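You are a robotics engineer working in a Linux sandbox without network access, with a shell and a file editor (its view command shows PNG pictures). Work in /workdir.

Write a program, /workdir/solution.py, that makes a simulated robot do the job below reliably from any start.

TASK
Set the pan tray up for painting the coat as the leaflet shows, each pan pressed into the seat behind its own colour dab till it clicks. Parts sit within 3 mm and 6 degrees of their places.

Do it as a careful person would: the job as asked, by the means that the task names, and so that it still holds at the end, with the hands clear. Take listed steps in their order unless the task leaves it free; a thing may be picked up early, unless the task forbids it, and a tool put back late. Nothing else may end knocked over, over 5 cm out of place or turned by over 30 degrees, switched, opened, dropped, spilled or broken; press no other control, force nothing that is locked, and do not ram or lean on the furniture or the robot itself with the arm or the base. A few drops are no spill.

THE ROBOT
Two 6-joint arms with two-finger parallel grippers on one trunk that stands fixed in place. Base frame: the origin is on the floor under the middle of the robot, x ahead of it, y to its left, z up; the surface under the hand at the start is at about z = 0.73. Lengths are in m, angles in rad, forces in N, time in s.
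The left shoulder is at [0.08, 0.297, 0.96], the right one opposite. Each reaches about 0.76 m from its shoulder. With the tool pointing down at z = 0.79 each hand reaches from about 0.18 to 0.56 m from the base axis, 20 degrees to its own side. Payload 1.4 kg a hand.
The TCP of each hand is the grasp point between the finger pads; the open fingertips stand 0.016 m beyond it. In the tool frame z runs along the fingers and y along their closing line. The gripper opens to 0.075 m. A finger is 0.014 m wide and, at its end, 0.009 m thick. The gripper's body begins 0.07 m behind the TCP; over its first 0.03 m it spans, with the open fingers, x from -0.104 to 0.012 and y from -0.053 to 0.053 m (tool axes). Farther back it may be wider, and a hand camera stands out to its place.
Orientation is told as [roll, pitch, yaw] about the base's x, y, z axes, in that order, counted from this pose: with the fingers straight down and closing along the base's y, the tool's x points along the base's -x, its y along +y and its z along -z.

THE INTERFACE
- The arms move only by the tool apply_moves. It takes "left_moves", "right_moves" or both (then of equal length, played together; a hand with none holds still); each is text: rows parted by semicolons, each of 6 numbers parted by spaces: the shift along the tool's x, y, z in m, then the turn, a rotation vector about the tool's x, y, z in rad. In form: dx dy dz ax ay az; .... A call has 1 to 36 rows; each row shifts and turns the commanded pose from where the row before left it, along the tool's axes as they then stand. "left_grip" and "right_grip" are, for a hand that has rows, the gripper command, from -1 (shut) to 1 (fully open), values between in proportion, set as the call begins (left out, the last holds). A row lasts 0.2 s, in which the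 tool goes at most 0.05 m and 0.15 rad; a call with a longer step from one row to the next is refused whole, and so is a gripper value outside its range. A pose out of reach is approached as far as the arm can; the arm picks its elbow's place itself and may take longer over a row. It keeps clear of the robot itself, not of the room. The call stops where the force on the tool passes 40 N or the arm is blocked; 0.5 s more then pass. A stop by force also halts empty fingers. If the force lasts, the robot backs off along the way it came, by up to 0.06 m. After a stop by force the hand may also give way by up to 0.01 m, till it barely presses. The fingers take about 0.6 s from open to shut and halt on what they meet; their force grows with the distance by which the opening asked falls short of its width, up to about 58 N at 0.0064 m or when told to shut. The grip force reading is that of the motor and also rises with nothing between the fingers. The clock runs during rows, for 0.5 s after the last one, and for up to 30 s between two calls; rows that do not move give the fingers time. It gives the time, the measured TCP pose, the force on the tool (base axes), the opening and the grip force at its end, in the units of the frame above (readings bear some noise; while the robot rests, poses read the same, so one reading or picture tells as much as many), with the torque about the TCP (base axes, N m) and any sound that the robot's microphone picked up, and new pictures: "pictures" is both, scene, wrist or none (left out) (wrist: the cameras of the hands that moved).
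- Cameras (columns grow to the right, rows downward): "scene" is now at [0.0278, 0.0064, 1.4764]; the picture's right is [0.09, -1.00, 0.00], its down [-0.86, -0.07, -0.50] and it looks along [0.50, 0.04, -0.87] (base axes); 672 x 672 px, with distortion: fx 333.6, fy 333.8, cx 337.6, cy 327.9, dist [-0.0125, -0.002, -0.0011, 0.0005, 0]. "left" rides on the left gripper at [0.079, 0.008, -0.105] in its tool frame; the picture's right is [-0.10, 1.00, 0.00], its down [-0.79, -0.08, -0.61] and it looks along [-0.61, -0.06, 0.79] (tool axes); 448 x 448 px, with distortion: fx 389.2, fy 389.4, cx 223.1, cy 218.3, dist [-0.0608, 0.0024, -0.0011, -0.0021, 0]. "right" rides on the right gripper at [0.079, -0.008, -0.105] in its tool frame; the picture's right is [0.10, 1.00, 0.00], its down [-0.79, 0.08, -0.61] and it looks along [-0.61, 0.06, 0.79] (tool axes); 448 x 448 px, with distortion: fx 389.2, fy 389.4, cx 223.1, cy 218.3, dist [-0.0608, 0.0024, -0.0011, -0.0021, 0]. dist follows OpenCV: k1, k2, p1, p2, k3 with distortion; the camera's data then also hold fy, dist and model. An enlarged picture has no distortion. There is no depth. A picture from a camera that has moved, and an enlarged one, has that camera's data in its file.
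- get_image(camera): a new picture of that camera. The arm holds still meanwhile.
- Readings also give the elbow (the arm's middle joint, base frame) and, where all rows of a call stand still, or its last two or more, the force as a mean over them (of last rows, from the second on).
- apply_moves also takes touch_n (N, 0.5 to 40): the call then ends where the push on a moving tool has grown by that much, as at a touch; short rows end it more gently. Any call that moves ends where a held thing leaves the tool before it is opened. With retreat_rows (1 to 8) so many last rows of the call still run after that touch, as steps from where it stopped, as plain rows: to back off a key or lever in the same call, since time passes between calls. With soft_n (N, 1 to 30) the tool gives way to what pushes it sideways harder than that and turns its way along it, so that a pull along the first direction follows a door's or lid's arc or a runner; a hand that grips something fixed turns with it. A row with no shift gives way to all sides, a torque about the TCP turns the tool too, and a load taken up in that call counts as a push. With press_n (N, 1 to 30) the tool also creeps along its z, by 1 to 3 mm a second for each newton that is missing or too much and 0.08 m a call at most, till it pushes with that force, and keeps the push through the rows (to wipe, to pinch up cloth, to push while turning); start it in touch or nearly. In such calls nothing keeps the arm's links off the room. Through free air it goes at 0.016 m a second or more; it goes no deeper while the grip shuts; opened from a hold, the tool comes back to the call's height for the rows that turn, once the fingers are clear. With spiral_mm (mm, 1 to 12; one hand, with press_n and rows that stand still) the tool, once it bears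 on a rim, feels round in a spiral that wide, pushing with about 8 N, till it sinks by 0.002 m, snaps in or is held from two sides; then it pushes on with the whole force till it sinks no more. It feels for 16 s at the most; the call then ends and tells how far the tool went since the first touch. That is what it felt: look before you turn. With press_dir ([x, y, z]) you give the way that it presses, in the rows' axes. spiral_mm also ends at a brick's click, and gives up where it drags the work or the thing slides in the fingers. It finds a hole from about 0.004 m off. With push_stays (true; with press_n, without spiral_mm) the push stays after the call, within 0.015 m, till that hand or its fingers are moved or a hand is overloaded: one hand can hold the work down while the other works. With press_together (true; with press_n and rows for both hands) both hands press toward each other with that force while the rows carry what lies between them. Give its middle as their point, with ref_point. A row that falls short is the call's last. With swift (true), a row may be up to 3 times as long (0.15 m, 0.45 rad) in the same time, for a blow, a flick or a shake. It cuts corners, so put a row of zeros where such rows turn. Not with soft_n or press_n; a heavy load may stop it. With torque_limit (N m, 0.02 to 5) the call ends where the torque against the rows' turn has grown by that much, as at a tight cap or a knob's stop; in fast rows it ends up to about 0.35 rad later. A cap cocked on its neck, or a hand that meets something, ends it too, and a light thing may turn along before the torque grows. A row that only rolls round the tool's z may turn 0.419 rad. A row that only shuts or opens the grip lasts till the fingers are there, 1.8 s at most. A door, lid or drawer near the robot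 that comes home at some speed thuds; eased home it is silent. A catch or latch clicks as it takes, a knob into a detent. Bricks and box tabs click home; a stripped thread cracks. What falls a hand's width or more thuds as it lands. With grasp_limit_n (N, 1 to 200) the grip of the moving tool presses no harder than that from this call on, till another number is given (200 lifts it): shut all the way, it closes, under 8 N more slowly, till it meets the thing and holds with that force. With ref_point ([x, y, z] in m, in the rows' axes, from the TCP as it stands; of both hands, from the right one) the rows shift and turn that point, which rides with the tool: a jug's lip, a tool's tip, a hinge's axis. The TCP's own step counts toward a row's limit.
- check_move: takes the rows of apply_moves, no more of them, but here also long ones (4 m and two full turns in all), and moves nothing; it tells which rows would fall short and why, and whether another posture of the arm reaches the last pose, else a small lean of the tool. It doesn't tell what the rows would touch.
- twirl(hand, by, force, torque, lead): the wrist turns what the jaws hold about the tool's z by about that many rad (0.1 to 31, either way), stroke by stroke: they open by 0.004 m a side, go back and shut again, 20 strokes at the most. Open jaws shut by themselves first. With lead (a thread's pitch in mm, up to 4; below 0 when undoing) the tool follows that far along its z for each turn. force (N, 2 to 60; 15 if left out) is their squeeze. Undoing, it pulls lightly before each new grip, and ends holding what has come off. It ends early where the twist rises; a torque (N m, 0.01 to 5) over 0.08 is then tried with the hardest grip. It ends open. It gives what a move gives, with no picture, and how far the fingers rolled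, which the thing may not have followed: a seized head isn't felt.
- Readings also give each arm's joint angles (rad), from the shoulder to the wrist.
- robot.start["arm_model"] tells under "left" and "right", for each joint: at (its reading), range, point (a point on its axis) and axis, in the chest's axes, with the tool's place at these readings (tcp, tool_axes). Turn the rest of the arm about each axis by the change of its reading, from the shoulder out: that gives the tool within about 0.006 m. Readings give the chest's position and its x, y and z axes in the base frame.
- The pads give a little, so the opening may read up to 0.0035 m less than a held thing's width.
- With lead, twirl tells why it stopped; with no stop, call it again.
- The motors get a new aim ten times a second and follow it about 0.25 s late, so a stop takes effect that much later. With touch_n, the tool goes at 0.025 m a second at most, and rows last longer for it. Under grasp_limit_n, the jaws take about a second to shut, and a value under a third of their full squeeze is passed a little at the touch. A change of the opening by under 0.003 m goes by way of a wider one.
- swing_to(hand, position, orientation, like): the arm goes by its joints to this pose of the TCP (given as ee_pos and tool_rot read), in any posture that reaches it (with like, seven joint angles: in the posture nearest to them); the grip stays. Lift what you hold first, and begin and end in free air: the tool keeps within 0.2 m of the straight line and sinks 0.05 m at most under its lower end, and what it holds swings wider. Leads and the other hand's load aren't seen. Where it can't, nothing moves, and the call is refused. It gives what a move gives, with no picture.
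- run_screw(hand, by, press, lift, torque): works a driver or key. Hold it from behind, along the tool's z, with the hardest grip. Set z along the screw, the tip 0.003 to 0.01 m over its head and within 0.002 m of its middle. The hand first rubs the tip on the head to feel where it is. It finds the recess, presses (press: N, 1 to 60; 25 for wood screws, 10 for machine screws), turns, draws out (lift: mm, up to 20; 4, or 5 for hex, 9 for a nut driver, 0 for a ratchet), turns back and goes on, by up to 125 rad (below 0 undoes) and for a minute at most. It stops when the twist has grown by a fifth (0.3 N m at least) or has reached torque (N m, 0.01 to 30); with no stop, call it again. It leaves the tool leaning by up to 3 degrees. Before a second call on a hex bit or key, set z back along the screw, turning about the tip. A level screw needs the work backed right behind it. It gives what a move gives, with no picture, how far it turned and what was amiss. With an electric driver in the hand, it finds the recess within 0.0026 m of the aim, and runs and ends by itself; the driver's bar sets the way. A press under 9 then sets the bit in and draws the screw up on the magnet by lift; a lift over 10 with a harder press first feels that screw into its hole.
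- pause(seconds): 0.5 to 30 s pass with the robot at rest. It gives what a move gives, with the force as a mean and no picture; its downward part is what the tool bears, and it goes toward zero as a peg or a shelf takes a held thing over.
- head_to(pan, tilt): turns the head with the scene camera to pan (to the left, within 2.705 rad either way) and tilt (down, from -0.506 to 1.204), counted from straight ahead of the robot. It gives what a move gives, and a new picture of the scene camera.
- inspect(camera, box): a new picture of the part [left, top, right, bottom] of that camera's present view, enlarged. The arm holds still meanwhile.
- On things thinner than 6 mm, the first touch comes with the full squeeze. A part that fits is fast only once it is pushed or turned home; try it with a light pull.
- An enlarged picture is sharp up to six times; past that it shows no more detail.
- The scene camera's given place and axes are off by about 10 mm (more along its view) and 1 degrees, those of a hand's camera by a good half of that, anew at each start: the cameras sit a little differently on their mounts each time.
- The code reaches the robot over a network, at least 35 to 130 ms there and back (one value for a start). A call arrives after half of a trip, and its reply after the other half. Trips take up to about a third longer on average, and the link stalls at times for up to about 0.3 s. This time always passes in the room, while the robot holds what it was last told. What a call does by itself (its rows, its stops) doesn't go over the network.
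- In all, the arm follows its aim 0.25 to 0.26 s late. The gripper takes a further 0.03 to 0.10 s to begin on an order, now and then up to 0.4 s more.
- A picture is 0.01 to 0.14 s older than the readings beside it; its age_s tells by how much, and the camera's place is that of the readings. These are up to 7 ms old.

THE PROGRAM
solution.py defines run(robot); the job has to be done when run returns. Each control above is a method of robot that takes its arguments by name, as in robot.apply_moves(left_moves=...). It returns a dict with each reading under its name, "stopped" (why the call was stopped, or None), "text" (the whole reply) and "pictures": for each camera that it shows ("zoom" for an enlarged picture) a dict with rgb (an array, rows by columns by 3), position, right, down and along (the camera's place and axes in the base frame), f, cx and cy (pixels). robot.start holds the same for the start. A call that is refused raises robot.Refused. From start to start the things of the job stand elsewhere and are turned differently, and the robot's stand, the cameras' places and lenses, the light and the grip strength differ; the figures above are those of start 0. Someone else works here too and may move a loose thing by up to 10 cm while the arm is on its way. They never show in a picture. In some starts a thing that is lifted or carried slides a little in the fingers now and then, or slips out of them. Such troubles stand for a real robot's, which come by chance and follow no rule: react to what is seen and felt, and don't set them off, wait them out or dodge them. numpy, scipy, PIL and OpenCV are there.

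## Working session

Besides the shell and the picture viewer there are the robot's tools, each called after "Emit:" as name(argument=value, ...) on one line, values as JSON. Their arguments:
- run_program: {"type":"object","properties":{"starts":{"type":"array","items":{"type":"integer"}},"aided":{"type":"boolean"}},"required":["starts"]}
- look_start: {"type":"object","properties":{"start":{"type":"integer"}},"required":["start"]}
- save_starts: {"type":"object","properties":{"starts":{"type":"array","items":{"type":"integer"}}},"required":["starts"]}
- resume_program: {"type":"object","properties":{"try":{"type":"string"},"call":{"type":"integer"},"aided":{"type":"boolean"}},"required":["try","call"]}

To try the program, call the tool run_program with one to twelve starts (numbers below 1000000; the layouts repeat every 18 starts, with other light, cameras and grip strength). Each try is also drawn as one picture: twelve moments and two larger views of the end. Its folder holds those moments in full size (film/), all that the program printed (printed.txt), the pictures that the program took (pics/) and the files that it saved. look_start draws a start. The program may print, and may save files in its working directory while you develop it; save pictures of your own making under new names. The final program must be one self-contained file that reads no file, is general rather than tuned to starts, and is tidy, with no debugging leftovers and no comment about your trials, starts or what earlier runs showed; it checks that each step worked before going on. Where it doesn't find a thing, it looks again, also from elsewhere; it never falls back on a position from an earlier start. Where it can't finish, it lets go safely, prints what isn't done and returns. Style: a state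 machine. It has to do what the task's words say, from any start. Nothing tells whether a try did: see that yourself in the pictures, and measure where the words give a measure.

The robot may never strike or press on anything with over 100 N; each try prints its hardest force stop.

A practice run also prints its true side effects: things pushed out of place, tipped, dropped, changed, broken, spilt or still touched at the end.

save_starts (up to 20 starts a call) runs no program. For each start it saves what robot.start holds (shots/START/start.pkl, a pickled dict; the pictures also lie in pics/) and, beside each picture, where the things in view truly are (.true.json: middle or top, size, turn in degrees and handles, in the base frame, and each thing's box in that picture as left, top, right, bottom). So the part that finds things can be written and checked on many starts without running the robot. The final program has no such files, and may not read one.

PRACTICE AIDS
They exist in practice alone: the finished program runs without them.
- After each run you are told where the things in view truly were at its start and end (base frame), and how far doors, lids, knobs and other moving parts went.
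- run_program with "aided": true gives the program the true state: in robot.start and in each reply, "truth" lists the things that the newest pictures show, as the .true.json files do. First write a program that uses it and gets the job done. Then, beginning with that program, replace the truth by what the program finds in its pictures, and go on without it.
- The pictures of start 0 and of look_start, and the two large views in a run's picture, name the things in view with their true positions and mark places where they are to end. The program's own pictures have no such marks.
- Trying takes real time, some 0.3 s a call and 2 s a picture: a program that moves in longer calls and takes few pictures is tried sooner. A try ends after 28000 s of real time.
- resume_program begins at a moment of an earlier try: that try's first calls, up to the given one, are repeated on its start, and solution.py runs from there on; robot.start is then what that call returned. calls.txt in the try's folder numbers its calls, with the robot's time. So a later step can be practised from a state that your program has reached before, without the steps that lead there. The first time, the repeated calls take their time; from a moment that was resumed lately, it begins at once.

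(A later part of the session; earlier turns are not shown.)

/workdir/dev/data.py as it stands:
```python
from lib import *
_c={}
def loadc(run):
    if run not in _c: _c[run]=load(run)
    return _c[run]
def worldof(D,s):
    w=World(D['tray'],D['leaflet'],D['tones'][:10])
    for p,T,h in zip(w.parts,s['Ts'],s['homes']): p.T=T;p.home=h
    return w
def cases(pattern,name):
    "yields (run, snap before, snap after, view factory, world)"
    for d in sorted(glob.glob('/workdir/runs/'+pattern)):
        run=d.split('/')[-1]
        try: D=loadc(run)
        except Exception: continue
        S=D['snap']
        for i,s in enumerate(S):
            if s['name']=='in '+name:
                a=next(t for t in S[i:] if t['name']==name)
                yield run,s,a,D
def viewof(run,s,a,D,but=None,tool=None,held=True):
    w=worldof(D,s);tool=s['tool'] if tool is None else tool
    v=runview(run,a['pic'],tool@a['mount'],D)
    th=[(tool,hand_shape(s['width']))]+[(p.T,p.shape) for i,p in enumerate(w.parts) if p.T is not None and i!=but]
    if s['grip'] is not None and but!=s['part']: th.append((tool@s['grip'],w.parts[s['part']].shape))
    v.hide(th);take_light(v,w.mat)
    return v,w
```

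```bash
cd /workdir; cat src/p6*
```

```text
# ---------------------------------------------------------------------------------- planning

PLAYS = (1.8, 2.8, 4, 6)                    # how far each finger may open to let go
PICK_PLAYS = np.array((7, 3.5, 2.2))        # and to get round a part
SEAT_WEIGHT, MAT_WEIGHT = 2.5, 0.5          # how much an awkward hand counts there
RELAY_COST = 4.0
PUSH_OPENING = 4.0
STRAINED = 9.0                              # a pick that costs more calls for the finer holds
# The part of a shape that the pads may bear on, and the axes along which they close, with a cost.
PINCHES = {PAN: (PAN.half, [(Y, 0), (X, 0.5)]), REST: (REST.half, [(Y, 0), (X, 1.5)]),
           DIPPER: ((4, 19, 15), [(Y, 0)]), DISH: ((4, 26, 9), [(Y, 0)]), BRUSH: ((40, 5, 3), [(Y, 0)])}
# The tool's pose on a part and the width between the pads: once shut, and as the fingers go round it.
HOLD = np.dtype([("pose", float, (4, 4)), ("width", float), ("entry", float, (4, 4)), ("gape", float),
                 ("cost", float), ("skew", float), ("start", float, (4, 4)), ("play", float)])


@functools.cache
def holds_of(shape, fine):
    """The ways to pinch a shape. A scant pinch costs more; skew is how far it lies beside the middle."""
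    face, axes = PINCHES[shape]
    pad = np.array([(x, 0, z) for x in np.arange(-6.5, 7) for z in np.arange(-7.5, 16)])
    grid = ((range(0, 360, 5), range(-8, 9, 4), range(-16, 10, 2)) if fine
            else (range(0, 360, 10), [0], np.arange(-6, 10, 1.25)))
    found = []
    for (axis, extra), angle, aside, depth in itertools.product(axes, *grid):
        H = spin(Z, 90 * axis[0]) @ spin(Y, angle) @ pose((aside, 0, depth - 16))
        touched = apply(H, pad)
        touched = touched[(abs(touched) <= face).all(1)]
        if len(touched) > 25:
            middle, width = touched.mean(0), 2 * shape.half @ axis
            cost = extra + 2 * np.log(250 / len(touched)) + norm(middle[:2]) / 8
            # The thin brush rest may be met at a slant: it swivels as the pads close.
            for slant in (0, 13, -13, 26, -26) if fine and shape is REST and axis is Y and H[2, 2] < 0 else [0]:
                entry = pose(middle, Z * slant) @ pose(-middle) @ H
                found.append((H, width, entry, width + 0.8 * abs(slant), cost + abs(slant) / 4, norm(middle[:2]), pose(), 0))
    return np.array(found, HOLD)


class Leg:
    """One carry of a part: with this arm and hold, from one pose of the part to another."""

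    def __init__(self, cost, arm, pick, end, last):
        self.cost, self.arm, self.pick, self.end, self.last = cost, arm, pick, end, last
        self.hold, self.width, self.entry, self.start, self.play = pick[["pose", "width", "entry", "start", "play"]][0]
        self.opening = min(pick["gape"][0] + 2 * self.play, OPEN)


def efforts(arm, part, holds, T, obstacles, play, entering=False):
    """For each hold of a part at a pose: its cost, and the look-alike pose that suits it best."""
    poses, widths = (holds["entry"], holds["gape"]) if entering else (holds["pose"], holds["width"])
    alike = T @ np.array(part.shape.same)
    tools = alike[:, None] @ poses
    room = slack(arm.postures(tools)).clip(-1)
    lean, eye = 180 - tilt(tools), tools[..., 2, :3] @ CAMERA
    cost = 10 * np.exp(-room / 6) + (lean / 25) ** 2 + ((90 - eye).clip(0) / 40) ** 2
    for tool in (tool for failed_arm, tool in part.failed if failed_arm is arm):
        near = norm(tools[..., :3, 3] - tool[:3, 3], axis=-1) < 25
        cost += 3 * near * (np.sum(tools[..., :3, :3] * tool[:3, :3], axis=(-2, -1)) > 2.95)
    cost[(room < 0) | (lean > 62) | (cost > cost.min(0) + 4)] = np.inf
    for width in np.unique(widths):
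        live = np.isfinite(cost) & (widths == width)
        if live.any():
            clear = clearance(obstacles, tools[live], hand_cloud(width + 2 * play), 7).clip(0)
            cost[live] += np.where(clear > 0.8, 4 * np.exp(-clear / 1.5), np.inf)
    return cost.min(0), alike[cost.argmin(0)]


def cheapest(holds, count):
    return holds[np.argsort(holds["cost"])[:count]]


def picks(arm, part, obstacles, fine):
    """The holds with the cost of taking a part up by them, its look-alike pose and each finger's play."""
    holds = holds_of(part.shape, fine).copy()
    costs, starts = map(np.array, zip(*(efforts(arm, part, holds, part.T, obstacles, play, True) for play in PICK_PLAYS)))
    costs += 14 / PICK_PLAYS[:, None] - 2
    choice = costs.argmin(0), np.arange(len(holds))
    holds["cost"] += costs[choice]
    holds["start"], holds["play"] = starts[choice], PICK_PLAYS[choice[0]]
    return cheapest(holds, 400)


def carrying(arm, part, holds, T, obstacles, last):
    """The cheapest carry to a pose by one of these holds."""
    cost, ends = efforts(arm, part, holds, T, obstacles, PLAYS[0] if last else PICK_PLAYS[0])
    totals = holds["cost"] + (SEAT_WEIGHT * cost + (holds["skew"] / 5) ** 2 if last else MAT_WEIGHT * cost)
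    k = totals.argmin()
    return Leg(totals[k], arm, holds[[k]], ends[k], last)


def landings(world, part, obstacles, stance):
    """Poses of a part at roomy places on the mat, handy for both arms."""
    spots = np.array([world.mat @ pose((x, y, 0)) for x in range(-150, 136, 15) for y in range(-320, 321, 20)])
    standing = [(T, np.add(half, Z * 40), is_round) for T, half, is_round in obstacles[2:]]
    room = clearance(standing, spots, np.array([[0, 0, 0, part.shape.half.max()]]), 30)
    merit = room - 0.06 * norm(spots[:, :2, 3] - (380, 0), axis=1)
    chosen = []
    for k in np.argsort(-merit):
        if room[k] > 6 and len(chosen) < 7 and all(norm(spots[k] - other) > 60 for other in chosen):
            chosen.append(spots[k])
    height = -apply(stance, part.bulk)[:, 2].min()
    yaws = range(0, 360 if stance[2, 2] < 0.5 or part.shape is BRUSH else 1 if part.shape.round else 180, 30)
    return [spot @ pose(Z * height, Z * yaw) @ stance for spot in chosen for yaw in yaws]


def plan_leg(world, arms, part):
    """The best next carry: home if one hold serves well for that, else to a spot on the mat."""
    obstacles = world.obstacles(but=part)
    for fine in (False, True):
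        taking = {arm: picks(arm, part, obstacles, fine) for arm in arms}
        easiest = min(holds["cost"][0] for holds in taking.values())
        if easiest < STRAINED:
            break
    legs = [carrying(arm, part, holds, part.goal, obstacles, True) for arm, holds in taking.items()]
    seating = {arm: holds_of(part.shape, False).copy() for arm in arms}
    for arm, holds in seating.items():
        holds["cost"] += SEAT_WEIGHT * efforts(arm, part, holds, part.goal, obstacles, PLAYS[0])[0]
    detour = RELAY_COST + 2 * part.relays
    if min(leg.cost for leg in legs) > easiest + detour + min(holds["cost"].min() for holds in seating.values()):
        for T in landings(world, part, obstacles, pose()):
            onward = min(((holds := cheapest(seating[arm], 100))["cost"]
                          + efforts(arm, part, holds, T, obstacles, PICK_PLAYS[0])[0]).min() for arm in arms)
            for arm, holds in taking.items():
                legs.append(carrying(arm, part, holds, T, obstacles, False))
                legs[-1].cost += detour + onward
    if tilt(part.T) > 135 and part.shape is not BRUSH:      # upside down: first onto its side
        legs = [carrying(arm, part, holds, T, obstacles, False) for arm, holds in taking.items()
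                for T in landings(world, part, obstacles, part.shape.stances[1])]
    return best_of(legs)


def plan_put_down(world, part, leg, grip):
    """A carry that frees the hand of what it holds: to the mat, or else back to where it was."""
    obstacles, hold = world.obstacles(but=part), leg.pick.copy()
    hold["pose"] = inv(grip)
    legs = [carrying(leg.arm, part, hold, T, obstacles, False) for T in landings(world, part, obstacles, pose())]
    return best_of(legs) or Leg(0, leg.arm, hold, leg.start, False)


def plan_push(world, arm, part):
    """A tool pose with the lowest spot of the shut fingertips on the middle of a seated pan."""
    pushes = np.zeros(22, HOLD)
    pushes["pose"] = [pose(Z * PAN.half[2], Z * yaw) @ spin(Y, 180 + lean) @ pose((7 * np.sign(lean), 0, -16))
                      for yaw in (0, 90) for lean in range(-50, 51, 10)]
    pushes["width"] = PUSH_OPENING
    leg = best_of([carrying(arm, part, pushes, part.goal, world.obstacles(but=part), True)])
    if leg is None:
        raise Trouble("the fingertips cannot get at it")
    return leg.end @ leg.hold


def best_of(legs):
    return min((leg for leg in legs if np.isfinite(leg.cost)), key=lambda leg: leg.cost, default=None)
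```

```bash
cd /workdir; cat src/p7*
```

```text
# ----------------------------------------------------------------------------- the state machine

HEAD_AIMS = [(0.0, 1.05), (-0.15, 0.95), (0.15, 1.15)]
LOOKOUTS = [(-250, -1), (230, 1), (-20, 1), (-480, -1)]     # along the mat, and which arm looks from there
TRIES = 10                                  # mishaps with one part before it is given up
# Where a part is offered to its seat, one after the other: along the tool's x and y.
OFFERS = [(0, 0), (0, 0), (-1.5, 0), (1.5, 0), (0, 1.5), (0, -1.5), (-3, 0), (3, 0)]
ARM_ERROR = (10, 10, 6, 1.7, 1.7, 1.7)      # how far a hand may be from where it is thought to be
# How far a part may be from where it is thought to be in the tool frame.
JUST_GRASPED, CARRIED, SLID = (0.7, 0.7, 0.7, 1, 1, 1), (0.7, 0.1, 0.7, 0.15, 1, 0.15), (3, 0.3, 3, 0.3, 4, 0.3)


class Job:
    """Each state does one step, checks it, and gives the next state."""

    def __init__(self, robot):
        self.robot = robot
        self.arms = [Arm(name, robot.start, self.call) for name in ("left", "right")]
        self.world = self.part = self.leg = self.arm = self.scene = None
        self.mend = pose()                  # takes the scene camera's told pose to its true one
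        self.grip = None                    # the pose of the held part in the tool frame
        self.offers = 0                     # how often the held part has missed its seat
        self.catches = 0                    # how many hold a pan, by the sounds
        self.mishaps = 0                    # since the last part went home
        self.surveyed = False               # whether the table was looked over since a part was last moved

    def run(self):
        state = self.start
        while state:
            try:
                state = state()
            except Trouble as trouble:
                print(f"{self.part.name if self.part else 'Looking'}: {trouble}")
                self.mishaps += 1
                state = self.recover if self.world and self.mishaps < 3 * TRIES else self.finish

    def call(self, control, **arguments):
        """Uses a control of the robot, and listens: a pan snaps into its catch, and pops out of it."""
        try:
            reply = getattr(self.robot, control)(**arguments)
        except self.robot.Refused as refusal:
            raise Trouble(f"{control} was refused: {refusal}") from None
        for sound in re.findall("snap|pop", str(reply.get("heard"))) if self.world else []:
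            self.catches += 1 if sound == "snap" else -1
            if sound == "pop":
                for part in self.world.parts:
                    part.fast = False
            elif self.part and self.part.shape is PAN:
                self.part.clicked = self.part.fast = True
        return reply

    # States.

    def start(self):
        """Swings the arms out of the way, and finds the tray, the leaflet and the colour dabs."""
        for arm in self.arms:
            arm.follow([arm.rest])
        for pan, down in HEAD_AIMS:
            self.scene = View(self.call("head_to", pan=pan, tilt=down)["pictures"]["scene"])
            rough = find_tray(self.scene)
            if rough is None:
                continue
            views = self.zooms(rough)
            seen = refine_tray(views, rough)
            if seen is None:
                continue
            tray = pose((*seen[:2, 3], MAT_TOP), Z * gap(pose(), seen)[5])
            self.mend = tray @ inv(seen)
            for view in views + [self.scene]:
                view.camera = self.mend @ view.told
                take_light(view, tray)
            self.world = World(tray, find_leaflet(views, tray), read_dabs(views[0], tray))
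            self.world.search(views)
            return self.choose
        return self.finish

    def survey(self):
        """Looks over the table again with the arms out of the way."""
        world = self.world
        self.park()
        views = self.zooms(world.mat)
        world.follow_tray(views)
        for part in world.parts:
            if part.T is not None and not part.clicked:
                world.track(views, part)
        world.search(views)
        self.surveyed = True
        return self.choose

    def seek(self):
        """Looks for a missing part with the hands' cameras."""
        world = self.world
        for along, side in LOOKOUTS:
            self.arm = next(arm for arm in self.arms if arm.side == side)
            self.park(but=self.arm)
            x, y, _ = world.mat[:3, 3]
            self.travel(pose((max(x - 170, 280), y + along, MAT_TOP + 170), DOWN), OPEN)
            view = self.arm.see()
            self.take_bearing(view)
            take_light(view, world.mat)
            view.hide(self.things(but=world.parts))
            world.search([view])
            if self.part.T is not None:
                break
        return self.choose

    def choose(self):
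        """Takes the leaflet's next step, and plans how to carry its part. A loose pan comes first."""
        self.part = self.leg = None
        if not all(arm.fixes for arm in self.arms):
            return self.calibrate
        due = self.doubted()[::-1] + [part for part in self.world.parts if not part.home]
        part = self.part = next((part for part in due if part.tries < TRIES), None)
        if part is None:
            return self.finish if self.surveyed else self.survey
        if part.T is None:
            part.tries += 1
            return self.seek if self.surveyed and part.tries % 2 else self.survey
        if part.post:
            return self.revisit
        self.leg = plan_leg(self.world, self.arms, part)
        if self.leg is None:
            part.tries += 2
            raise Trouble("no hand can get hold of it")
        self.arm = self.leg.arm
        self.park(but=self.arm)
        return self.approach

    def calibrate(self):
        """Measures an arm's camera mount against its fingers, and the arm against the tray."""
        arm = self.arm = next(arm for arm in self.arms[::-1] if not arm.fixes)
        self.park(but=arm)
        x, y, _ = self.world.tray[:3, 3]
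        for ahead, aside in ((0, 20), (-25, 50), (-10, -20)):
            self.travel(pose((min(x - 50, 440) + ahead, y + aside * arm.side, MAT_TOP + 90), DOWN), OPEN)
            view = arm.see()
            arm.mount = find_mount(view, arm.mount, arm.width)
            view.camera = arm.tool @ arm.mount
            if any(self.take_bearing(view, doubt=doubt) for doubt in (1, 1.6, 2.2)):
                return self.choose
        raise Trouble(f"the {arm.name} hand's camera does not make out the tray")

    def approach(self):
        """Brings the hand over the part and finds the part there. If it lies otherwise, the plan is void."""
        part, leg = self.part, self.leg
        self.travel(raised(leg.start @ leg.entry, 38), leg.opening)
        if not self.spot(reach=1):
            part.tries += 1
            return self.survey
        off = gap(leg.start, likest(part.shape, part.T, leg.start))
        if (norm(off[:3]) > 4 or norm(off[3:]) > 6) and part.tries % 2 == 0:
            part.tries += 1
            return self.choose
        return self.grasp

    def grasp(self):
        """Lowers the fingers round the part and shuts them."""
        arm, part, leg = self.arm, self.part, self.leg
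        aim = likest(part.shape, part.T, leg.start) @ leg.entry
        tips = apply(aim, np.array([(7, 0, 16), (-7, 0, 16)]))[:, 2].min()
        arm.steer(raised(aim, apply(part.T, part.bulk)[:, 2].max() + 6 - tips), 2, 4)
        if not self.spot(reach=0.3):
            raise Trouble("it is not where it was")
        leg.start = likest(part.shape, part.T, leg.start)
        arm.steer(leg.start @ leg.entry, min(1.5, leg.play / 3), 0.9)
        miss = gap(inv(leg.entry), inv(arm.tool) @ leg.start)
        arm.grip(0)
        self.surveyed = False
        if abs(arm.width - leg.width + 1.5) > 4:
            raise Trouble("the fingers did not close on it")
        self.grip, part.T, self.offers = moved(inv(leg.hold), miss * (1, 0, 1, 0, 1, 0)), None, 0
        return self.carry

    def carry(self):
        """Lifts the part, sees how it sits in the fingers, and takes it to over its next place."""
        arm, leg = self.arm, self.leg
        arm.lift(18)
        self.feel(arm.see(), JUST_GRASPED)
        self.travel(self.seating())
        return self.line_up if leg.last else self.set_down

    def line_up(self):
        """Steers the part to just over its seat, by pictures that show both."""
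        arm, part, leg = self.arm, self.part, self.leg
        for _ in range(5):
            view = arm.see()
            self.feel(view)
            if not self.take_bearing(view) and not self.take_bearing(view, doubt=1.6):
                raise Trouble("the hand's camera does not make out the tray")
            miss = gap(arm.tool @ self.grip, raised(leg.end, part.depth + 5))
            if norm(miss[:2]) < 2.5 and abs(miss[2]) < 4.5 and norm(miss[3:]) < 2.5:
                break
            arm.steer(raised(self.seating(), part.depth + 5), 1.2, 3)
        return self.press

    def press(self):
        """Lowers the part into its seat. A pan is pressed till it clicks; the others only drop in."""
        arm, part = self.arm, self.part
        aim = self.seating()
        arm.sink(pose(aim[:3, :2] @ OFFERS[self.offers] * (1, 1, 0)) @ aim, 18 if part.shape is PAN else 14, 12)
        if part.fast:
            arm.relax(9)
            return self.release
        view = arm.see()
        self.feel(view, depth=part.depth)
        sunk = self.take_bearing(view) and -part.off_goal(arm.tool @ self.grip)[2] < part.depth / 2
        arm.relax(4)
        if sunk or part.fast:
            return self.release
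        self.offers += 1
        if self.offers == len(OFFERS):
            raise Trouble("it does not go into its seat")
        arm.lift(6)
        return self.line_up

    def set_down(self):
        """Stands the part on the mat."""
        arm, part, leg = self.arm, self.part, self.leg
        self.feel(arm.see())
        aim = leg.end @ inv(self.grip)
        arm.follow([raised(aim, 10)], 10)
        arm.sink(aim, 12, 10)
        arm.relax(4)
        part.relays += 1
        part.clicked = part.fast = False
        return self.release

    def release(self):
        """Opens the fingers as far as there is room, and draws them up clear of the part."""
        arm, part, leg = self.arm, self.part, self.leg
        obstacles = self.world.obstacles()
        tool = leg.end @ inv(self.grip)
        room = [clearance(obstacles, raised(tool, 2)[None], hand_cloud(leg.width + 2 * play), 2)[0] for play in PLAYS]
        part.T, self.grip = leg.end, None
        arm.grip(leg.width + 2 * max(play for play, left in zip(PLAYS, room) if left >= min(room[0], 1.5)))
        self.withdraw()
        return self.check if leg.last else self.survey

    def revisit(self):
        """Goes back for a close look at a part that may have left its seat."""
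        self.arm, tool = self.part.post
        self.park(but=self.arm)
        self.travel(tool, OPEN)
        return self.check

    def check(self):
        """Sees whether the part sits in its seat."""
        arm, part = self.arm, self.part
        view = arm.see()
        known = self.take_bearing(view)
        T, support = self.find(view, 2)
        seen, part.post = known and support > 0.55, (arm, arm.tool)
        part.crooked = norm(part.off_goal(T)[3:])
        part.home = part.clicked and part not in self.doubted() if part.shape is PAN else seen and part.sits(T)
        if part.home:
            part.T, self.mishaps = part.goal, 0
        elif part.shape is PAN and (part.sits(T, 2) if seen else part.clicked):
            return self.secure
        else:
            print(f"{part.name}: it does not sit in its seat")
            part.T, part.post, part.clicked = T if support > 0.55 else None, None, False
            part.tries += 1
        return self.choose

    def secure(self):
        """Presses on a pan in its seat with the shut fingertips. If it was loose, it clicks."""
        arm, part = self.arm, self.part
        aim = plan_push(self.world, arm, part)
        self.travel(raised(aim, 20), PUSH_OPENING)
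        if not self.take_bearing(arm.see()):
            raise Trouble("the hand's camera does not make out the tray")
        arm.steer(raised(aim, 6), 2, 3)
        arm.sink(aim, 22, 14)
        part.home = part.fast = part.clicked = part.fast or part.clicked and part.crooked < 3
        part.tries += 1
        if self.catches < sum(pan.clicked for pan in self.world.parts) and not self.doubted():
            part = max((pan for pan in self.world.parts if pan.clicked), key=lambda pan: pan.crooked)
            part.home = part.fast = part.clicked = False
        if not part.clicked:
            print(f"{part.name}: it does not click, and is to be set in anew")
            part.post = None
        arm.relax(4)
        self.withdraw()
        return self.choose

    def recover(self):
        """Frees the hand after a mishap: what it still holds is stood on the mat."""
        arm, part, leg = self.arm, self.part, self.leg
        if part:
            part.tries += 1
        if self.grip is not None and arm.width > leg.width - 5:
            if part.fast:
                return self.release
            part.failed.append((arm, leg.end @ leg.hold))
            arm.lift(18)
            self.leg = plan_put_down(self.world, part, leg, self.grip)
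            self.travel(self.leg.end @ inv(self.grip))
            return self.set_down
        if leg and self.grip is None:
            part.failed.append((arm, leg.start @ leg.entry))
        self.grip = None
        if arm:
            self.let_go()
        return self.survey

    def finish(self):
        """Clears the hands away and tells what is left undone."""
        if self.world is None:
            print("Not done: the tray was not found.")
            return None
        try:
            if self.arm:
                self.let_go()
            self.park()
        except Trouble as trouble:
            print(f"Not done: the arms are not parked; {trouble}")
        for part in self.world.parts:
            if not part.home:
                print(f"Not done: {part.name} is not in its place.")
        if self.catches < sum(part.clicked for part in self.world.parts):
            print("Not done: a pan has popped out of its catch.")
        return None

    # Helpers.

    def doubted(self):
        """If a catch has let go: the pans that have clicked, but not since."""
        clicked = [part for part in self.world.parts if part.clicked]
        return [part for part in clicked if not part.fast and self.catches < len(clicked)]

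    def zooms(self, mat):
        """Enlarged pictures of the scene camera that together show the table."""
        views = []
        for spot in ((0, 160, 0), (30, -290, 0)):
            middle = self.scene.project(apply(mat, np.array([spot])))[0].clip(135, self.scene.size - 135)
            box = [int(edge) for edge in np.r_[middle - 135, middle + 135]]
            view = View(self.call("inspect", camera="scene", box=box)["pictures"]["zoom"])
            view.camera = self.mend @ view.told
            take_light(view, mat)
            views.append(view)
        return views

    def park(self, but=None):
        for arm in self.arms:
            if arm is not but and norm(arm.tool[:3, 3] - arm.rest[:3, 3]) > 40:
                arm.follow(arm.route(arm.rest, self.world.obstacles(), hand_cloud(arm.width), 18))

    def travel(self, goal, opening=None):
        """Takes the hand, and what it holds, to a pose or as near over it as is safe."""
        arm = self.arm
        if self.grip is None:
            cloud, margin = np.r_[hand_cloud(arm.width), hand_cloud(opening)], 18
        else:
            cloud, margin = np.r_[hand_cloud(arm.width), np.insert(apply(self.grip, self.part.bulk), 3, 0, axis=1)], 12
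        arm.follow(arm.route(goal, self.world.obstacles(), cloud, margin), opening=opening)

    def seating(self):
        """The tool's pose that puts the part, as it now sits in the fingers, in its next place."""
        tool = (self.leg.end @ inv(self.grip))[None]
        room = clearance(self.world.obstacles(), tool, hand_cloud(self.leg.width + 2), 1)[0]
        if slack(self.arm.postures(tool))[0] < -2 or room < -1.5:
            raise Trouble("it sits badly in the fingers")
        return tool[0]

    def withdraw(self):
        """Draws the hand straight up from between the parts."""
        arm = self.arm
        clear = arm.tool[2, 3] + 26
        for _ in range(3):
            if arm.tool[2, 3] < clear:
                arm.lift(clear + 5 - arm.tool[2, 3])

    def let_go(self):
        """Opens shut fingers, after lowering what they hold till it stands, and draws a low hand up."""
        arm = self.arm
        if self.grip is not None:
            arm.sink(arm.tool, 12, 10)
        arm.relax(4)
        if arm.opening == 0 and arm.width > 3:
            arm.grip(arm.width + 7)
        if arm.tool[2, 3] < MAT_TOP + 70:
            self.withdraw()

    def things(self, but):
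        """The hand and the parts, as (pose, shape), save for some parts."""
        arm = self.arm
        found = [(arm.tool, hand_shape(arm.width + 3))]
        found += [(part.T, part.shape) for part in self.world.parts if part.T is not None and part not in but]
        if self.grip is not None and self.part not in but:
            found.append((arm.tool @ self.grip, self.part.shape))
        return found

    def take_bearing(self, view, stands=False, doubt=1):
        """Learns where the hand truly is from the tray, or the brush stands, if the picture shows them well."""
        arm, world = self.arm, self.world
        seated = [part for part in world.parts if part.home]
        shape, known, least = ((STANDS, world.mat, 0.6) if stands else
                               (TRAY.holding([(part.seat, part.shape) for part in seated]), world.tray, 0.72))
        view.hide(self.things(but=seated))
        T, support, _ = locate(view, shape, known, doubt * np.array(ARM_ERROR))
        if support > least:
            arm.learn(known @ inv(T) @ arm.tool)
            view.camera = arm.tool @ arm.mount
        return support > least

    def find(self, view, reach):
        """The part's pose and its support, in a picture whose camera's place is well known."""
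        part = self.part
        view.hide(self.things(but=[part]))
        seated = norm(part.off_goal(part.T)[:3]) < 12
        if part.shape is BRUSH:
            T = likest(BRUSH, pose((*part.T[:2, 3], part.goal[2, 3]), part.T[:3, :3]), part.T) if seated else part.T
            return locate(view, BRUSH, T, (reach, reach, 0.1, 0.1, 0.1, 2))[:2]
        return locate(view, part.look.sunk(part.depth) if seated else part.look, part.T, (reach, reach, 4, 5, 5, 5))[:2]

    def spot(self, reach):
        """Whether the part is under the hand. With no better landmark near, it tells where the hand truly is."""
        arm, part, world = self.arm, self.part, self.world
        view, place = arm.see(), part.T[:2, 3]
        on_stands = part.shape is BRUSH and part.T[2, 3] > MAT_TOP + 10
        if self.take_bearing(view) if world.on_tray(part.T) else on_stands and self.take_bearing(view, stands=True):
            part.T, support = self.find(view, 5 * reach)
        else:
            view.hide(self.things(but=[part]))
            lean = 7 if world.uneven(part, part.T) else 1.5
            seen, support, _ = locate(view, part.look, part.T, reach * np.array((10, 10, 6, lean, lean, 6)))
            if norm(seen[:2, 3] - place) > 12 and not part.tries:
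                return False
            if support > 0.45:
                part.T = world.laid(part, pose((*place, 0), seen[:3, :3]))
                arm.learn(part.T @ inv(seen) @ arm.tool)
        if support <= 0.45:
            part.T = None
            part.sought.append(place)
        return support > 0.45

    def feel(self, view, spread=CARRIED, depth=0):
        """Measures how the held part sits in the fingers, and so follows it if it slides."""
        arm, part = self.arm, self.part
        if arm.width < self.leg.width - 5:
            raise Trouble("it has slipped from the fingers")
        view.hide(self.things(but=[part]))
        held, look, axes = arm.tool @ self.grip, part.look, arm.tool[:3, :3]
        if part.shape is BRUSH:
            spread, axes = (0.3, 1.5, 0.1, 0.1, 0.3, 1.5), levelled(BRUSH, held)[:3, :3]
        elif depth:
            look = look.sunk(depth)
        seen, support, _ = fit([view], look, held, spread, frame=axes)
        if support < 0.8:
            slid, better, _ = locate(view, look, held, SLID, arm.tool[:3, :3])
            seen = slid if better > support + 0.13 else seen
        self.grip = inv(arm.tool) @ seen


def run(robot):
    Job(robot).run()
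```

```bash
cd /workdir; cat dev/hook.py; cat dev/x4.py; cat dev/t27.py; cat dev/t30.py
```

```text
# ======================= development hook =======================
import pickle, time, traceback, os
np.set_printoptions(suppress=True, linewidth=200, precision=2)
LOG = []; TRACE = []; JOB = [None]; PIC = [0]; T0 = time.time()
def say(*a):
    TRACE.append(f"[{len(LOG)} t{next((l[2]['time_s'] for l in LOG[::-1] if 'time_s' in l[2]),0)}] " + ' '.join(str(x) for x in a))
class Proxy:
    def __init__(s, robot): s._r = robot; s.start = robot.start; s.Refused = robot.Refused
    def __getattr__(s, name):
        def call(**k):
            r = getattr(s._r, name)(**k)
            light = dict(r); light['pictures'] = {c: {a: b for a, b in p.items() if a != 'rgb'} for c, p in r.get('pictures', {}).items()}
            LOG.append((name, k, light))
            if r.get('pictures'): PIC[0] = len(LOG)
            extra = [l for l in r.get('text', '').split('\n') if l.strip() and not any(l.startswith(p) for p in ('time_s', 'left', 'right', 'chest', 'head pan', 'stopped'))]
            if name != 'apply_moves' and r.get('heard'): say('  HEARD', name, r['heard'])
            if name == 'apply_moves' and (r.get('stopped') or 'press_n' in k or 'touch_n' in k or 'heard' in r.get('text', '') or any('short' in l for l in extra)):
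                arm = 'left' if 'left_moves' in k else 'right'
                say('  MOVE', {a: b for a, b in k.items() if 'moves' not in a and a != 'press_dir'}, 'F', r[arm + '_contact_force'], 'w', r[arm + '_width'], (r.get('stopped') or '')[:110], ' | '.join(extra)[:400])
            return r
        return call
def overlay(view, items, name):
    k = 2; im = cv2.resize(np.uint8(255 * (view.rgb / 255.) ** 0.7), None, fx=k, fy=k, interpolation=cv2.INTER_CUBIC)
    cols = [(255, 0, 0), (0, 200, 0), (0, 120, 255), (255, 0, 255), (255, 160, 0)]
    for j, (shape, T) in enumerate(items):
        for u, w in view.outline(shape, T)[1]:
            cv2.circle(im, (int(((u + .5) * k - .5) * 16), int(((w + .5) * k - .5) * 16)), 18, cols[j % 5], -1, cv2.LINE_AA, 4)
    cv2.imwrite(f'ov_{PIC[0]:04d}_{name}.jpg', im[..., ::-1], [cv2.IMWRITE_JPEG_QUALITY, 85])
LASTFIT = []; _fit = fit
def fit(views, shape, *a, **k):
    r = _fit(views, shape, *a, **k); LASTFIT.append((views[0], shape, r)); return r
SNAP = []
def snap(job, name):
    w = job.world
    SNAP.append(dict(name=name, call=len(LOG), pic=PIC[0], grip=job.grip, part=w.parts.index(job.part) if job.part else None,
                     arm=job.arm.name if job.arm else None, tool=job.arm.tool if job.arm else None, mount=job.arm.mount if job.arm else None,
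                     width=job.arm.width if job.arm else None, Ts=[p.T for p in w.parts] if w else None, homes=[p.home for p in w.parts] if w else None,
                     tray=w and w.tray, leg=None if job.leg is None else {k: v for k, v in vars(job.leg).items() if k != 'arm'}))
def wrap(name):
    f = getattr(Job, name)
    def g(job, *a, **k):
        LASTFIT.clear(); before = job.grip; tb = job.arm.tool if job.arm else None; snap(job, 'in ' + name)
        try:
            return f(job, *a, **k)
        finally:
            try: report(job, name, before, tb)
            except Exception: say('report failed', traceback.format_exc()[-300:])
            snap(job, name)
    setattr(Job, name, g)
def report(job, name, before, tb):
    arm, part, leg = job.arm, job.part, job.leg
    best = lambda shape: max((x for x in LASTFIT if (x[1].half == part.shape.half).all()), key=lambda x: x[2][1], default=None)
    if name in ('start', 'survey') and job.world:
        say(name, 'tray', job.world.tray[:2, 3], 'missing', [p.name for p in job.world.parts if p.T is None], 'doubted', [p.name for p in job.world.parts if p.post and not p.home])
        for j, v in enumerate({id(x[0]): x[0] for x in LASTFIT if x[0] is not job.scene}.values()):
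            overlay(v, [(p.shape, p.T) for p in job.world.parts if p.T is not None] + [(TRAY, job.world.tray), (LEAFLET, job.world.leaflet)], f'{name}{j}')
    elif name == 'choose' and part and leg and part.T is not None:
        a, b = leg.start @ leg.entry, leg.end @ leg.hold
        say(f"== {part.name} at {part.T[:3,3].round(0)} tilt {tilt(part.T):.0f}: {leg.arm.name} c{leg.cost:.1f} w{leg.width:.0f}/{leg.opening:.0f} lean {180-tilt(a):.0f},{180-tilt(b):.0f} slack {slack(posture(leg.arm.side,a)):.0f},{slack(posture(leg.arm.side,b)):.0f}", '' if leg.last else f'via {leg.end[:3,3].round(0)}')
    elif name == 'take_bearing':
        b = max((x for x in LASTFIT if x[1] is STANDS or (x[1].half == TRAY.half).all()), key=lambda x: x[2][1])
        say('  bearing' + (' stands' if b[1] is STANDS else ''), f'{b[2][1]:.2f}', 'd', gap(tb, arm.tool).round(1), '' if job.grip is None else f'off {-part.off_goal(arm.tool @ job.grip).round(1)}')
        overlay(b[0], [(b[1], job.world.tray if b[1] is TRAY else job.world.mat)], 'tray')
    elif name == 'spot':
        b = best(part.shape)
        say('  spot', f'{b[2][1]:.2f}', 'd', gap(tb, arm.tool).round(1), 'err', arm.error(arm.read).round(1))
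        overlay(b[0], [(part.look, b[2][0])], 'spot')
    elif name == 'feel' and LASTFIT:
        b = best(part.shape)
        say('  feel', f'{b[2][1]:.2f}', 'w', round(arm.width, 1), 'grip-plan', gap(inv(leg.hold), job.grip).round(1) if job.grip is not None else None)
        overlay(b[0], [(part.look, b[2][0])], 'feel')
    elif name == 'check':
        b = best(part.shape)
        if b and part.T is not None:
            pass
        if b:
            say('  check', f'{b[2][1]:.2f}', 'off', -part.off_goal(b[2][0]).round(1), 'home', part.home); overlay(b[0], [(part.look, b[2][0])], 'check')
    elif name == 'calibrate':
        say('  mount', arm.mount[:3, 3] - CAMERA * (1, arm.side, 1))
    elif name == 'press' and job.grip is not None:
        say('  pressed:', 'clicked', part.fast, 'offers', job.offers)
    elif name == 'approach':
        pass
    elif name == 'secure':
        say('  secure', part.name, 'catches', job.catches, 'clicked', sum(p.clicked for p in job.world.parts))
    else:
        say(' ', name)
for _n in ('start', 'survey', 'seek', 'choose', 'take_bearing', 'spot', 'feel', 'check', 'calibrate', 'press', 'recover', 'finish', 'revisit', 'secure', 'approach'):
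    if hasattr(Job, _n): wrap(_n)
_sink = Arm.sink
def sink(arm, T, *a):
    n = len(LOG); _sink(arm, T, *a); say('  sink', len(LOG) - n, 'miss', gap(T, arm.tool)[:3].round(1), 'lead', arm.lead[:3].round(1), 'Fz', arm.reply[arm.name + '_contact_force'][2])
Arm.sink = sink
_print = print
def print(*a): say('PRINT', *a); _print(f'[{len(LOG)}]', *a)
def run(robot):
    proxy = Proxy(robot)
    if robot.start['time_s'] > 0:
        pics = {n: robot.get_image(camera=n)['pictures'][n] for n in ('left', 'right')}
        proxy.start = dict(robot.pause(seconds=0.5)); proxy.start['pictures'] = pics
    job = Job(proxy)
    try:
        if 'prepare' in globals(): prepare(job)
        job.run()
    except Exception:
        print(traceback.format_exc())
    finally:
        open('trace.txt', 'w').write('\n'.join(TRACE))
        w = job.world
        pickle.dump(dict(log=LOG, snap=SNAP, tray=w and w.mat, leaflet=w and w.leaflet, tones=w and [p.tone for p in w.parts], mend=job.mend), open('log.pkl', 'wb'))
        _print('real', round(time.time() - T0), 'cpu', round(time.process_time()), 'calls', len(LOG), 'catches', job.catches, 'pops', sum('pop' in str(l[2].get('heard')) for l in LOG))
def prepare(job):
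    f=Job.finish
    def g(j):
        before=j.catches
        for p in j.world.parts[:10] if j.world else []:
            if p.clicked and p.post:
                try:
                    j.part=p;j.arm=j.arms[[a.name for a in j.arms].index(p.post[0].name)];j.park(but=j.arm)
                    c=j.catches;p.crooked=0;say('audit',p.name);j.secure()
                    if j.catches!=c: print('AUDIT',p.name,j.catches-c)
                except Trouble as t: print('audit trouble',p.name,t)
        return f(j)
    Job.finish=g
from data import *
run=sys.argv[1];D=loadc(run)
for i in range(int(sys.argv[2])-1,int(sys.argv[3])):
    n,k,r=D['log'][i]
    arm=next((a for a in ('left','right') if a+'_moves' in k),None)
    if not arm: print(i+1,n);continue
    rows=np.array([[float(x) for x in row.split()] for row in k[arm+'_moves'].split(';')])
    T=pose(1000*np.array(r[arm+'_ee_pos']),Rotation.from_euler('xyz',r[arm+'_tool_rot']).as_matrix()@DOWN)
    print(i+1,arm,len(rows),'cmd',(T[:3,:3]@rows.sum(0)[:3]*1000).round(1),'at',T[:3,3].round(1),'F',r[arm+'_contact_force'],'w',r[arm+'_width'],'slack',slack(posture(1 if arm=='left' else -1,T)).round(0),(r.get('stopped') or '')[:60],r.get('heard',''))
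from data import *
TR={0:(450,30),1:(550,30),11:(550,30),15:(550,30),2:(500,130),3:(550,80),5:(550,80),4:(550,-20),6:(500,80),7:(400,30),8:(450,-20),16:(450,-20),17:(450,-20),9:(450,80),14:(450,80),10:(500,-20),12:(350,30),13:(400,80)}
def readpose(r,arm): return pose(1000*np.array(r[arm+'_ee_pos']),Rotation.from_euler('xyz',r[arm+'_tool_rot']).as_matrix()@DOWN)
def gather(pats):
    out={}
    for pat in pats:
      for d in sorted(glob.glob('/workdir/runs/'+pat)):
        run=d.split('/')[-1];D=load(run);s=int(run.split('start')[-1]);B=pose((*TR[s%18],738))@inv(D['tray']);S=D['snap'];L=D['log']
        tr=[l for l in open(d+'/trace.txt')]
        sup={}
        for l in tr:
            w=l.split()
            if len(w)>3 and w[2] in('bearing','spot'): sup.setdefault((int(w[0][1:]),w[2]),(float(w[4]) if w[3]=='stands' else float(w[3])))
        seen=set()
        for i,x in enumerate(S):
            if x['name'] in('take_bearing','spot') and x['pic'] not in seen:
                kind='bearing' if x['name']=='take_bearing' else 'spot'
                su=sup.get((x['call'],kind),0)
                if su<(0.8 if kind=='bearing' else 0.72): continue
                b=next(t for t in S[i::-1] if t['name']=='in '+x['name'])
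                if np.allclose(b['tool'],x['tool']): continue
                seen.add(x['pic']);arm=x['arm']
                k=next(k for k in range(x['call']-1,-1,-1) if arm+'_ee_pos' in L[k][2]);r=L[k][2]
                out.setdefault((run,arm),[]).append(dict(kind=kind,call=x['call'],read=readpose(r,arm),q=np.array(r[arm+'_joint angles']),true=B@x['tool'],world=x['tool'],before=b['tool'],held=x['grip'] is not None,part=x['part'],sup=su,B=B,F=r[arm+'_contact_force']))
    return out
if __name__=='__main__':
    G=gather(['015_start*','019_start*']);pickle.dump(G,open('/tmp/G.pkl','wb'))
    for k,v in G.items():
        e=np.array([gap(x['read'],x['true']) for x in v if x['kind']=='bearing']);w=np.array([gap(x['read']@pose(WRIST),x['true']@pose(WRIST))[:3] for x in v if x['kind']=='bearing'])
        print(k,len(v),len(e),'tcp',e.mean(0).round(1),e.std(0).round(1),'wrist',w.mean(0).round(1),w.std(0).round(1),'B',gap(pose(),v[0]['B'])[5].round(1))
```

```bash
cd /workdir; head -40 runs/019_start5/trace.txt | cut -c1-220; cd dev; OMP_NUM_THREADS=1 python3 t27.py 019_start5 1 24
```

```text
[5 t6.2] start tray [565.71  56.33] missing [] doubted []
[5 t6.2]   choose
[7 t43.3]   bearing 0.38 d [0. 0. 0. 0. 0. 0.] 
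[7 t43.3]   bearing 0.92 d [28.5 -5.8 17.3  5.2 -5.6 -0.6] 
[7 t43.3]   mount [ 4.97  1.94 -5.38]
[7 t43.3]   choose
[10 t60.0]   bearing 0.91 d [ 14.5 -24.9  -1.1  -1.7  -1.6  -0.6] 
[10 t60.0]   mount [ 1.56  6.9  -2.89]
[10 t60.0] == pan 1 of the back row at [588. 360. 745.] tilt 0: left c14.0 w24/38 lean 30,30 slack 73,29 
[12 t67.0]   spot 0.94 d [3.5 2.2 4.2 1.2 0.2 0. ] err [ 13.9 -21.6   4.1  -0.5  -1.4  -0.6]
[15 t70.0]   spot 0.81 d [-0.2  0.4  0.7  0.   0.1  0. ] err [ 14.  -21.3   4.9  -0.5  -1.3  -0.6]
[23 t78.7]   feel 0.83 w 22.5 grip-plan [-0.4 -0.1 -1.8 -0.   1.   0. ]
[25 t82.5]   feel 0.88 w 22.5 grip-plan [-0.4 -0.1 -1.6 -0.   1.4  0. ]
[25 t82.5]   bearing 0.92 d [-1.4  0.8 -0.7 -0.2 -0.4 -0.5] off [-0.1  0.  23.6 -0.5 -0.7 -0.9]
[29 t86.7]   feel 0.81 w 22.5 grip-plan [-0.4 -0.1 -1.4 -0.   1.6  0. ]
[29 t86.7]   bearing 0.91 d [-0.1 -0.   0.2 -0.   0.  -0. ] off [ 0.2  0.6  7.9 -0.   0.3 -0.2]
[40 t98.7]   sink 11 miss [ 3.  -0.1  2.3] lead [-10.1  -0.4 -18.1] Fz 4.5
[41 t98.7]   feel 0.87 w 22.5 grip-plan [-0.5 -0.1 -1.4 -0.   1.4  0. ]
[41 t98.7]   bearing 0.89 d [ 0.4 -0.7  0.6  0.1 -0.1 -0.1] off [ 3.6 -0.9  3.   0.  -0.9 -0.1]
[43 t101.4]   pressed: clicked False offers 1
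[44 t101.4]   feel 0.83 w 22.5 grip-plan [-0.5 -0.1 -1.5 -0.   1.4  0. ]
[44 t101.4]   bearing 0.88 d [-0.5 -1.4 -1.2 -0.1  0.  -0.1] off [ 3.3 -0.7  3.2  0.1 -0.8 -0. ]
[47 t105.1]   feel 0.82 w 22.5 grip-plan [-0.5 -0.1 -1.4 -0.   1.4  0. ]
[47 t105.1]   bearing 0.87 d [-0.7  0.3  0.2 -0.   0.3  0. ] off [-1.3  0.6  7.1  0.1  0.3  0.2]
[60 t119.4]   sink 13 miss [ 3.2 -0.9  1.8] lead [-10.5   3.4 -21.1] Fz 3.9
[61 t119.4]   feel 0.85 w 22.5 grip-plan [-0.5 -0.1 -1.4 -0.   1.5  0. ]
[61 t119.4]   bearing 0.89 d [ 1.1  0.   0.9  0.  -0.3  0.1] off [ 4.7 -0.9  2.8 -0.2 -1.   0.1]
[63 t123.0]   pressed: clicked False offers 2
[64 t123.0]   feel 0.83 w 22.5 grip-plan [-0.6 -0.1 -1.5 -0.   1.1  0. ]
[64 t123.0]   bearing 0.88 d [-0.5  1.1 -1.4  0.   0.2  0.1] off [ 4.9 -0.5  6.5 -0.1 -1.   0.5]
[68 t127.5]   feel 0.73 w 22.5 grip-plan [-0.8 -0.1 -1.8 -0.  -0.   0. ]
[68 t127.5]   bearing 0.92 d [-0.   0.1  0.6 -0.  -0.  -0. ] off [-0.4  0.8 10.   0.3 -1.  -0.2]
[79 t139.5]   sink 11 miss [ 2.3 -0.7  3.3] lead [ -7.9   0.9 -18.1] Fz 2.9
[80 t139.5]   feel 0.92 w 22.5 grip-plan [-0.5 -0.1 -1.5 -0.   1.2  0. ]
[80 t139.5]   bearing 0.89 d [ 0.7 -1.3  0.2 -0.1 -0.2 -0.2] off [ 4.4 -2.   3.2 -0.3  0.3 -0.1]
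[82 t143.1]   pressed: clicked False offers 3
[83 t143.1]   feel 0.86 w 22.5 grip-plan [-0.5 -0.1 -1.5 -0.   1.3  0. ]
[83 t143.1]   bearing 0.89 d [-0.6 -0.  -0.4  0.   0.1  0. ] off [ 3.  -1.   5.5  0.1  1.   0. ]
[87 t146.5]   feel 0.78 w 22.5 grip-plan [-0.5 -0.1 -1.7 -0.   0.8  0. ]
[87 t146.5]   bearing 0.91 d [ 0.3  0.6 -0.3 -0.   0.   0. ] off [ 0.5 -0.   9.6 -0.1 -0.4  0.1]
1 left 6 cmd [ -20.7 -148.8   23.8] at [220.8 451.9 979.2] F [2.5, 0.6, 1.2] w 0.0751 slack 12.0  
2 right 13 cmd [ -52.1 -408.3   26. ] at [ 218.4 -449.9  979.6] F [-0.1, 0.7, -0.1] w 0.0749 slack 12.0  
3 head_to
4 inspect
5 inspect
6 right 29 cmd [ 214.9  488.4 -155.3] at [421.2  25.6 827.2] F [0.7, 0.0, -1.1] w 0.0749 slack -4.0  
7 get_image
8 right 28 cmd [-224.5 -464.3  161.6] at [ 196.8 -444.   959.4] F [0.5, -0.8, 0.4] w 0.0749 slack 17.0  
9 left 24 cmd [ 216.4 -379.8 -145. ] at [438.   70.2 832.7] F [2.2, 0.4, 0.3] w 0.0751 slack 22.0  
10 get_image
11 left 19 cmd [117.3 318.3  33. ] at [560.2 388.3 795.8] F [0.7, -0.3, 0.0] w 0.0382 slack 66.0  
12 get_image
13 left 4 cmd [  1.   -4.3 -22.9] at [563.8 385.3 780.3] F [0.7, -0.5, -0.4] w 0.0382 slack 71.0  
14 left 2 cmd [-3.1 -1.3 -9. ] at [560.2 384.2 769. ] F [-0.1, 0.6, 0.3] w 0.0382 slack 72.0  
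15 get_image
16 left 3 cmd [  0.7  -0.7 -11.7] at [562.2 383.2 759. ] F [0.4, 0.2, -0.3] w 0.0382 slack 74.0  
17 left 2 cmd [-0.7  0.1 -1.7] at [561.3 384.8 757.8] F [0.8, -0.3, 0.9] w 0.0382 slack 74.0  
18 left 2 cmd [-0.3 -0.7 -1. ] at [561.2 382.5 757.2] F [2.1, 1.7, 0.7] w 0.0382 slack 74.0  
19 left 2 cmd [-0.2  0.5 -0.7] at [561.3 383.3 757.2] F [0.0, -0.2, 0.5] w 0.0382 slack 74.0  
20 left 2 cmd [-0.3  0.1 -0.7] at [561.2 383.5 755.9] F [-0.4, -0.2, 0.5] w 0.0382 slack 74.0  
21 left 1 cmd [0. 0. 0.] at [560.8 383.1 755.2] F [0.4, 0.1, -0.1] w 0.0225 slack 74.0  
22 left 5 cmd [ 4.6  1.1 25.9] at [562.2 383.8 771.8] F [2.8, 0.6, -0.6] w 0.0225 slack 72.0  
23 get_image
24 left 12 cmd [  43.8 -196.9   11.6] at [609.6 187.1 790.7] F [0.7, 0.2, 1.2] w 0.0225 slack 48.0  
```

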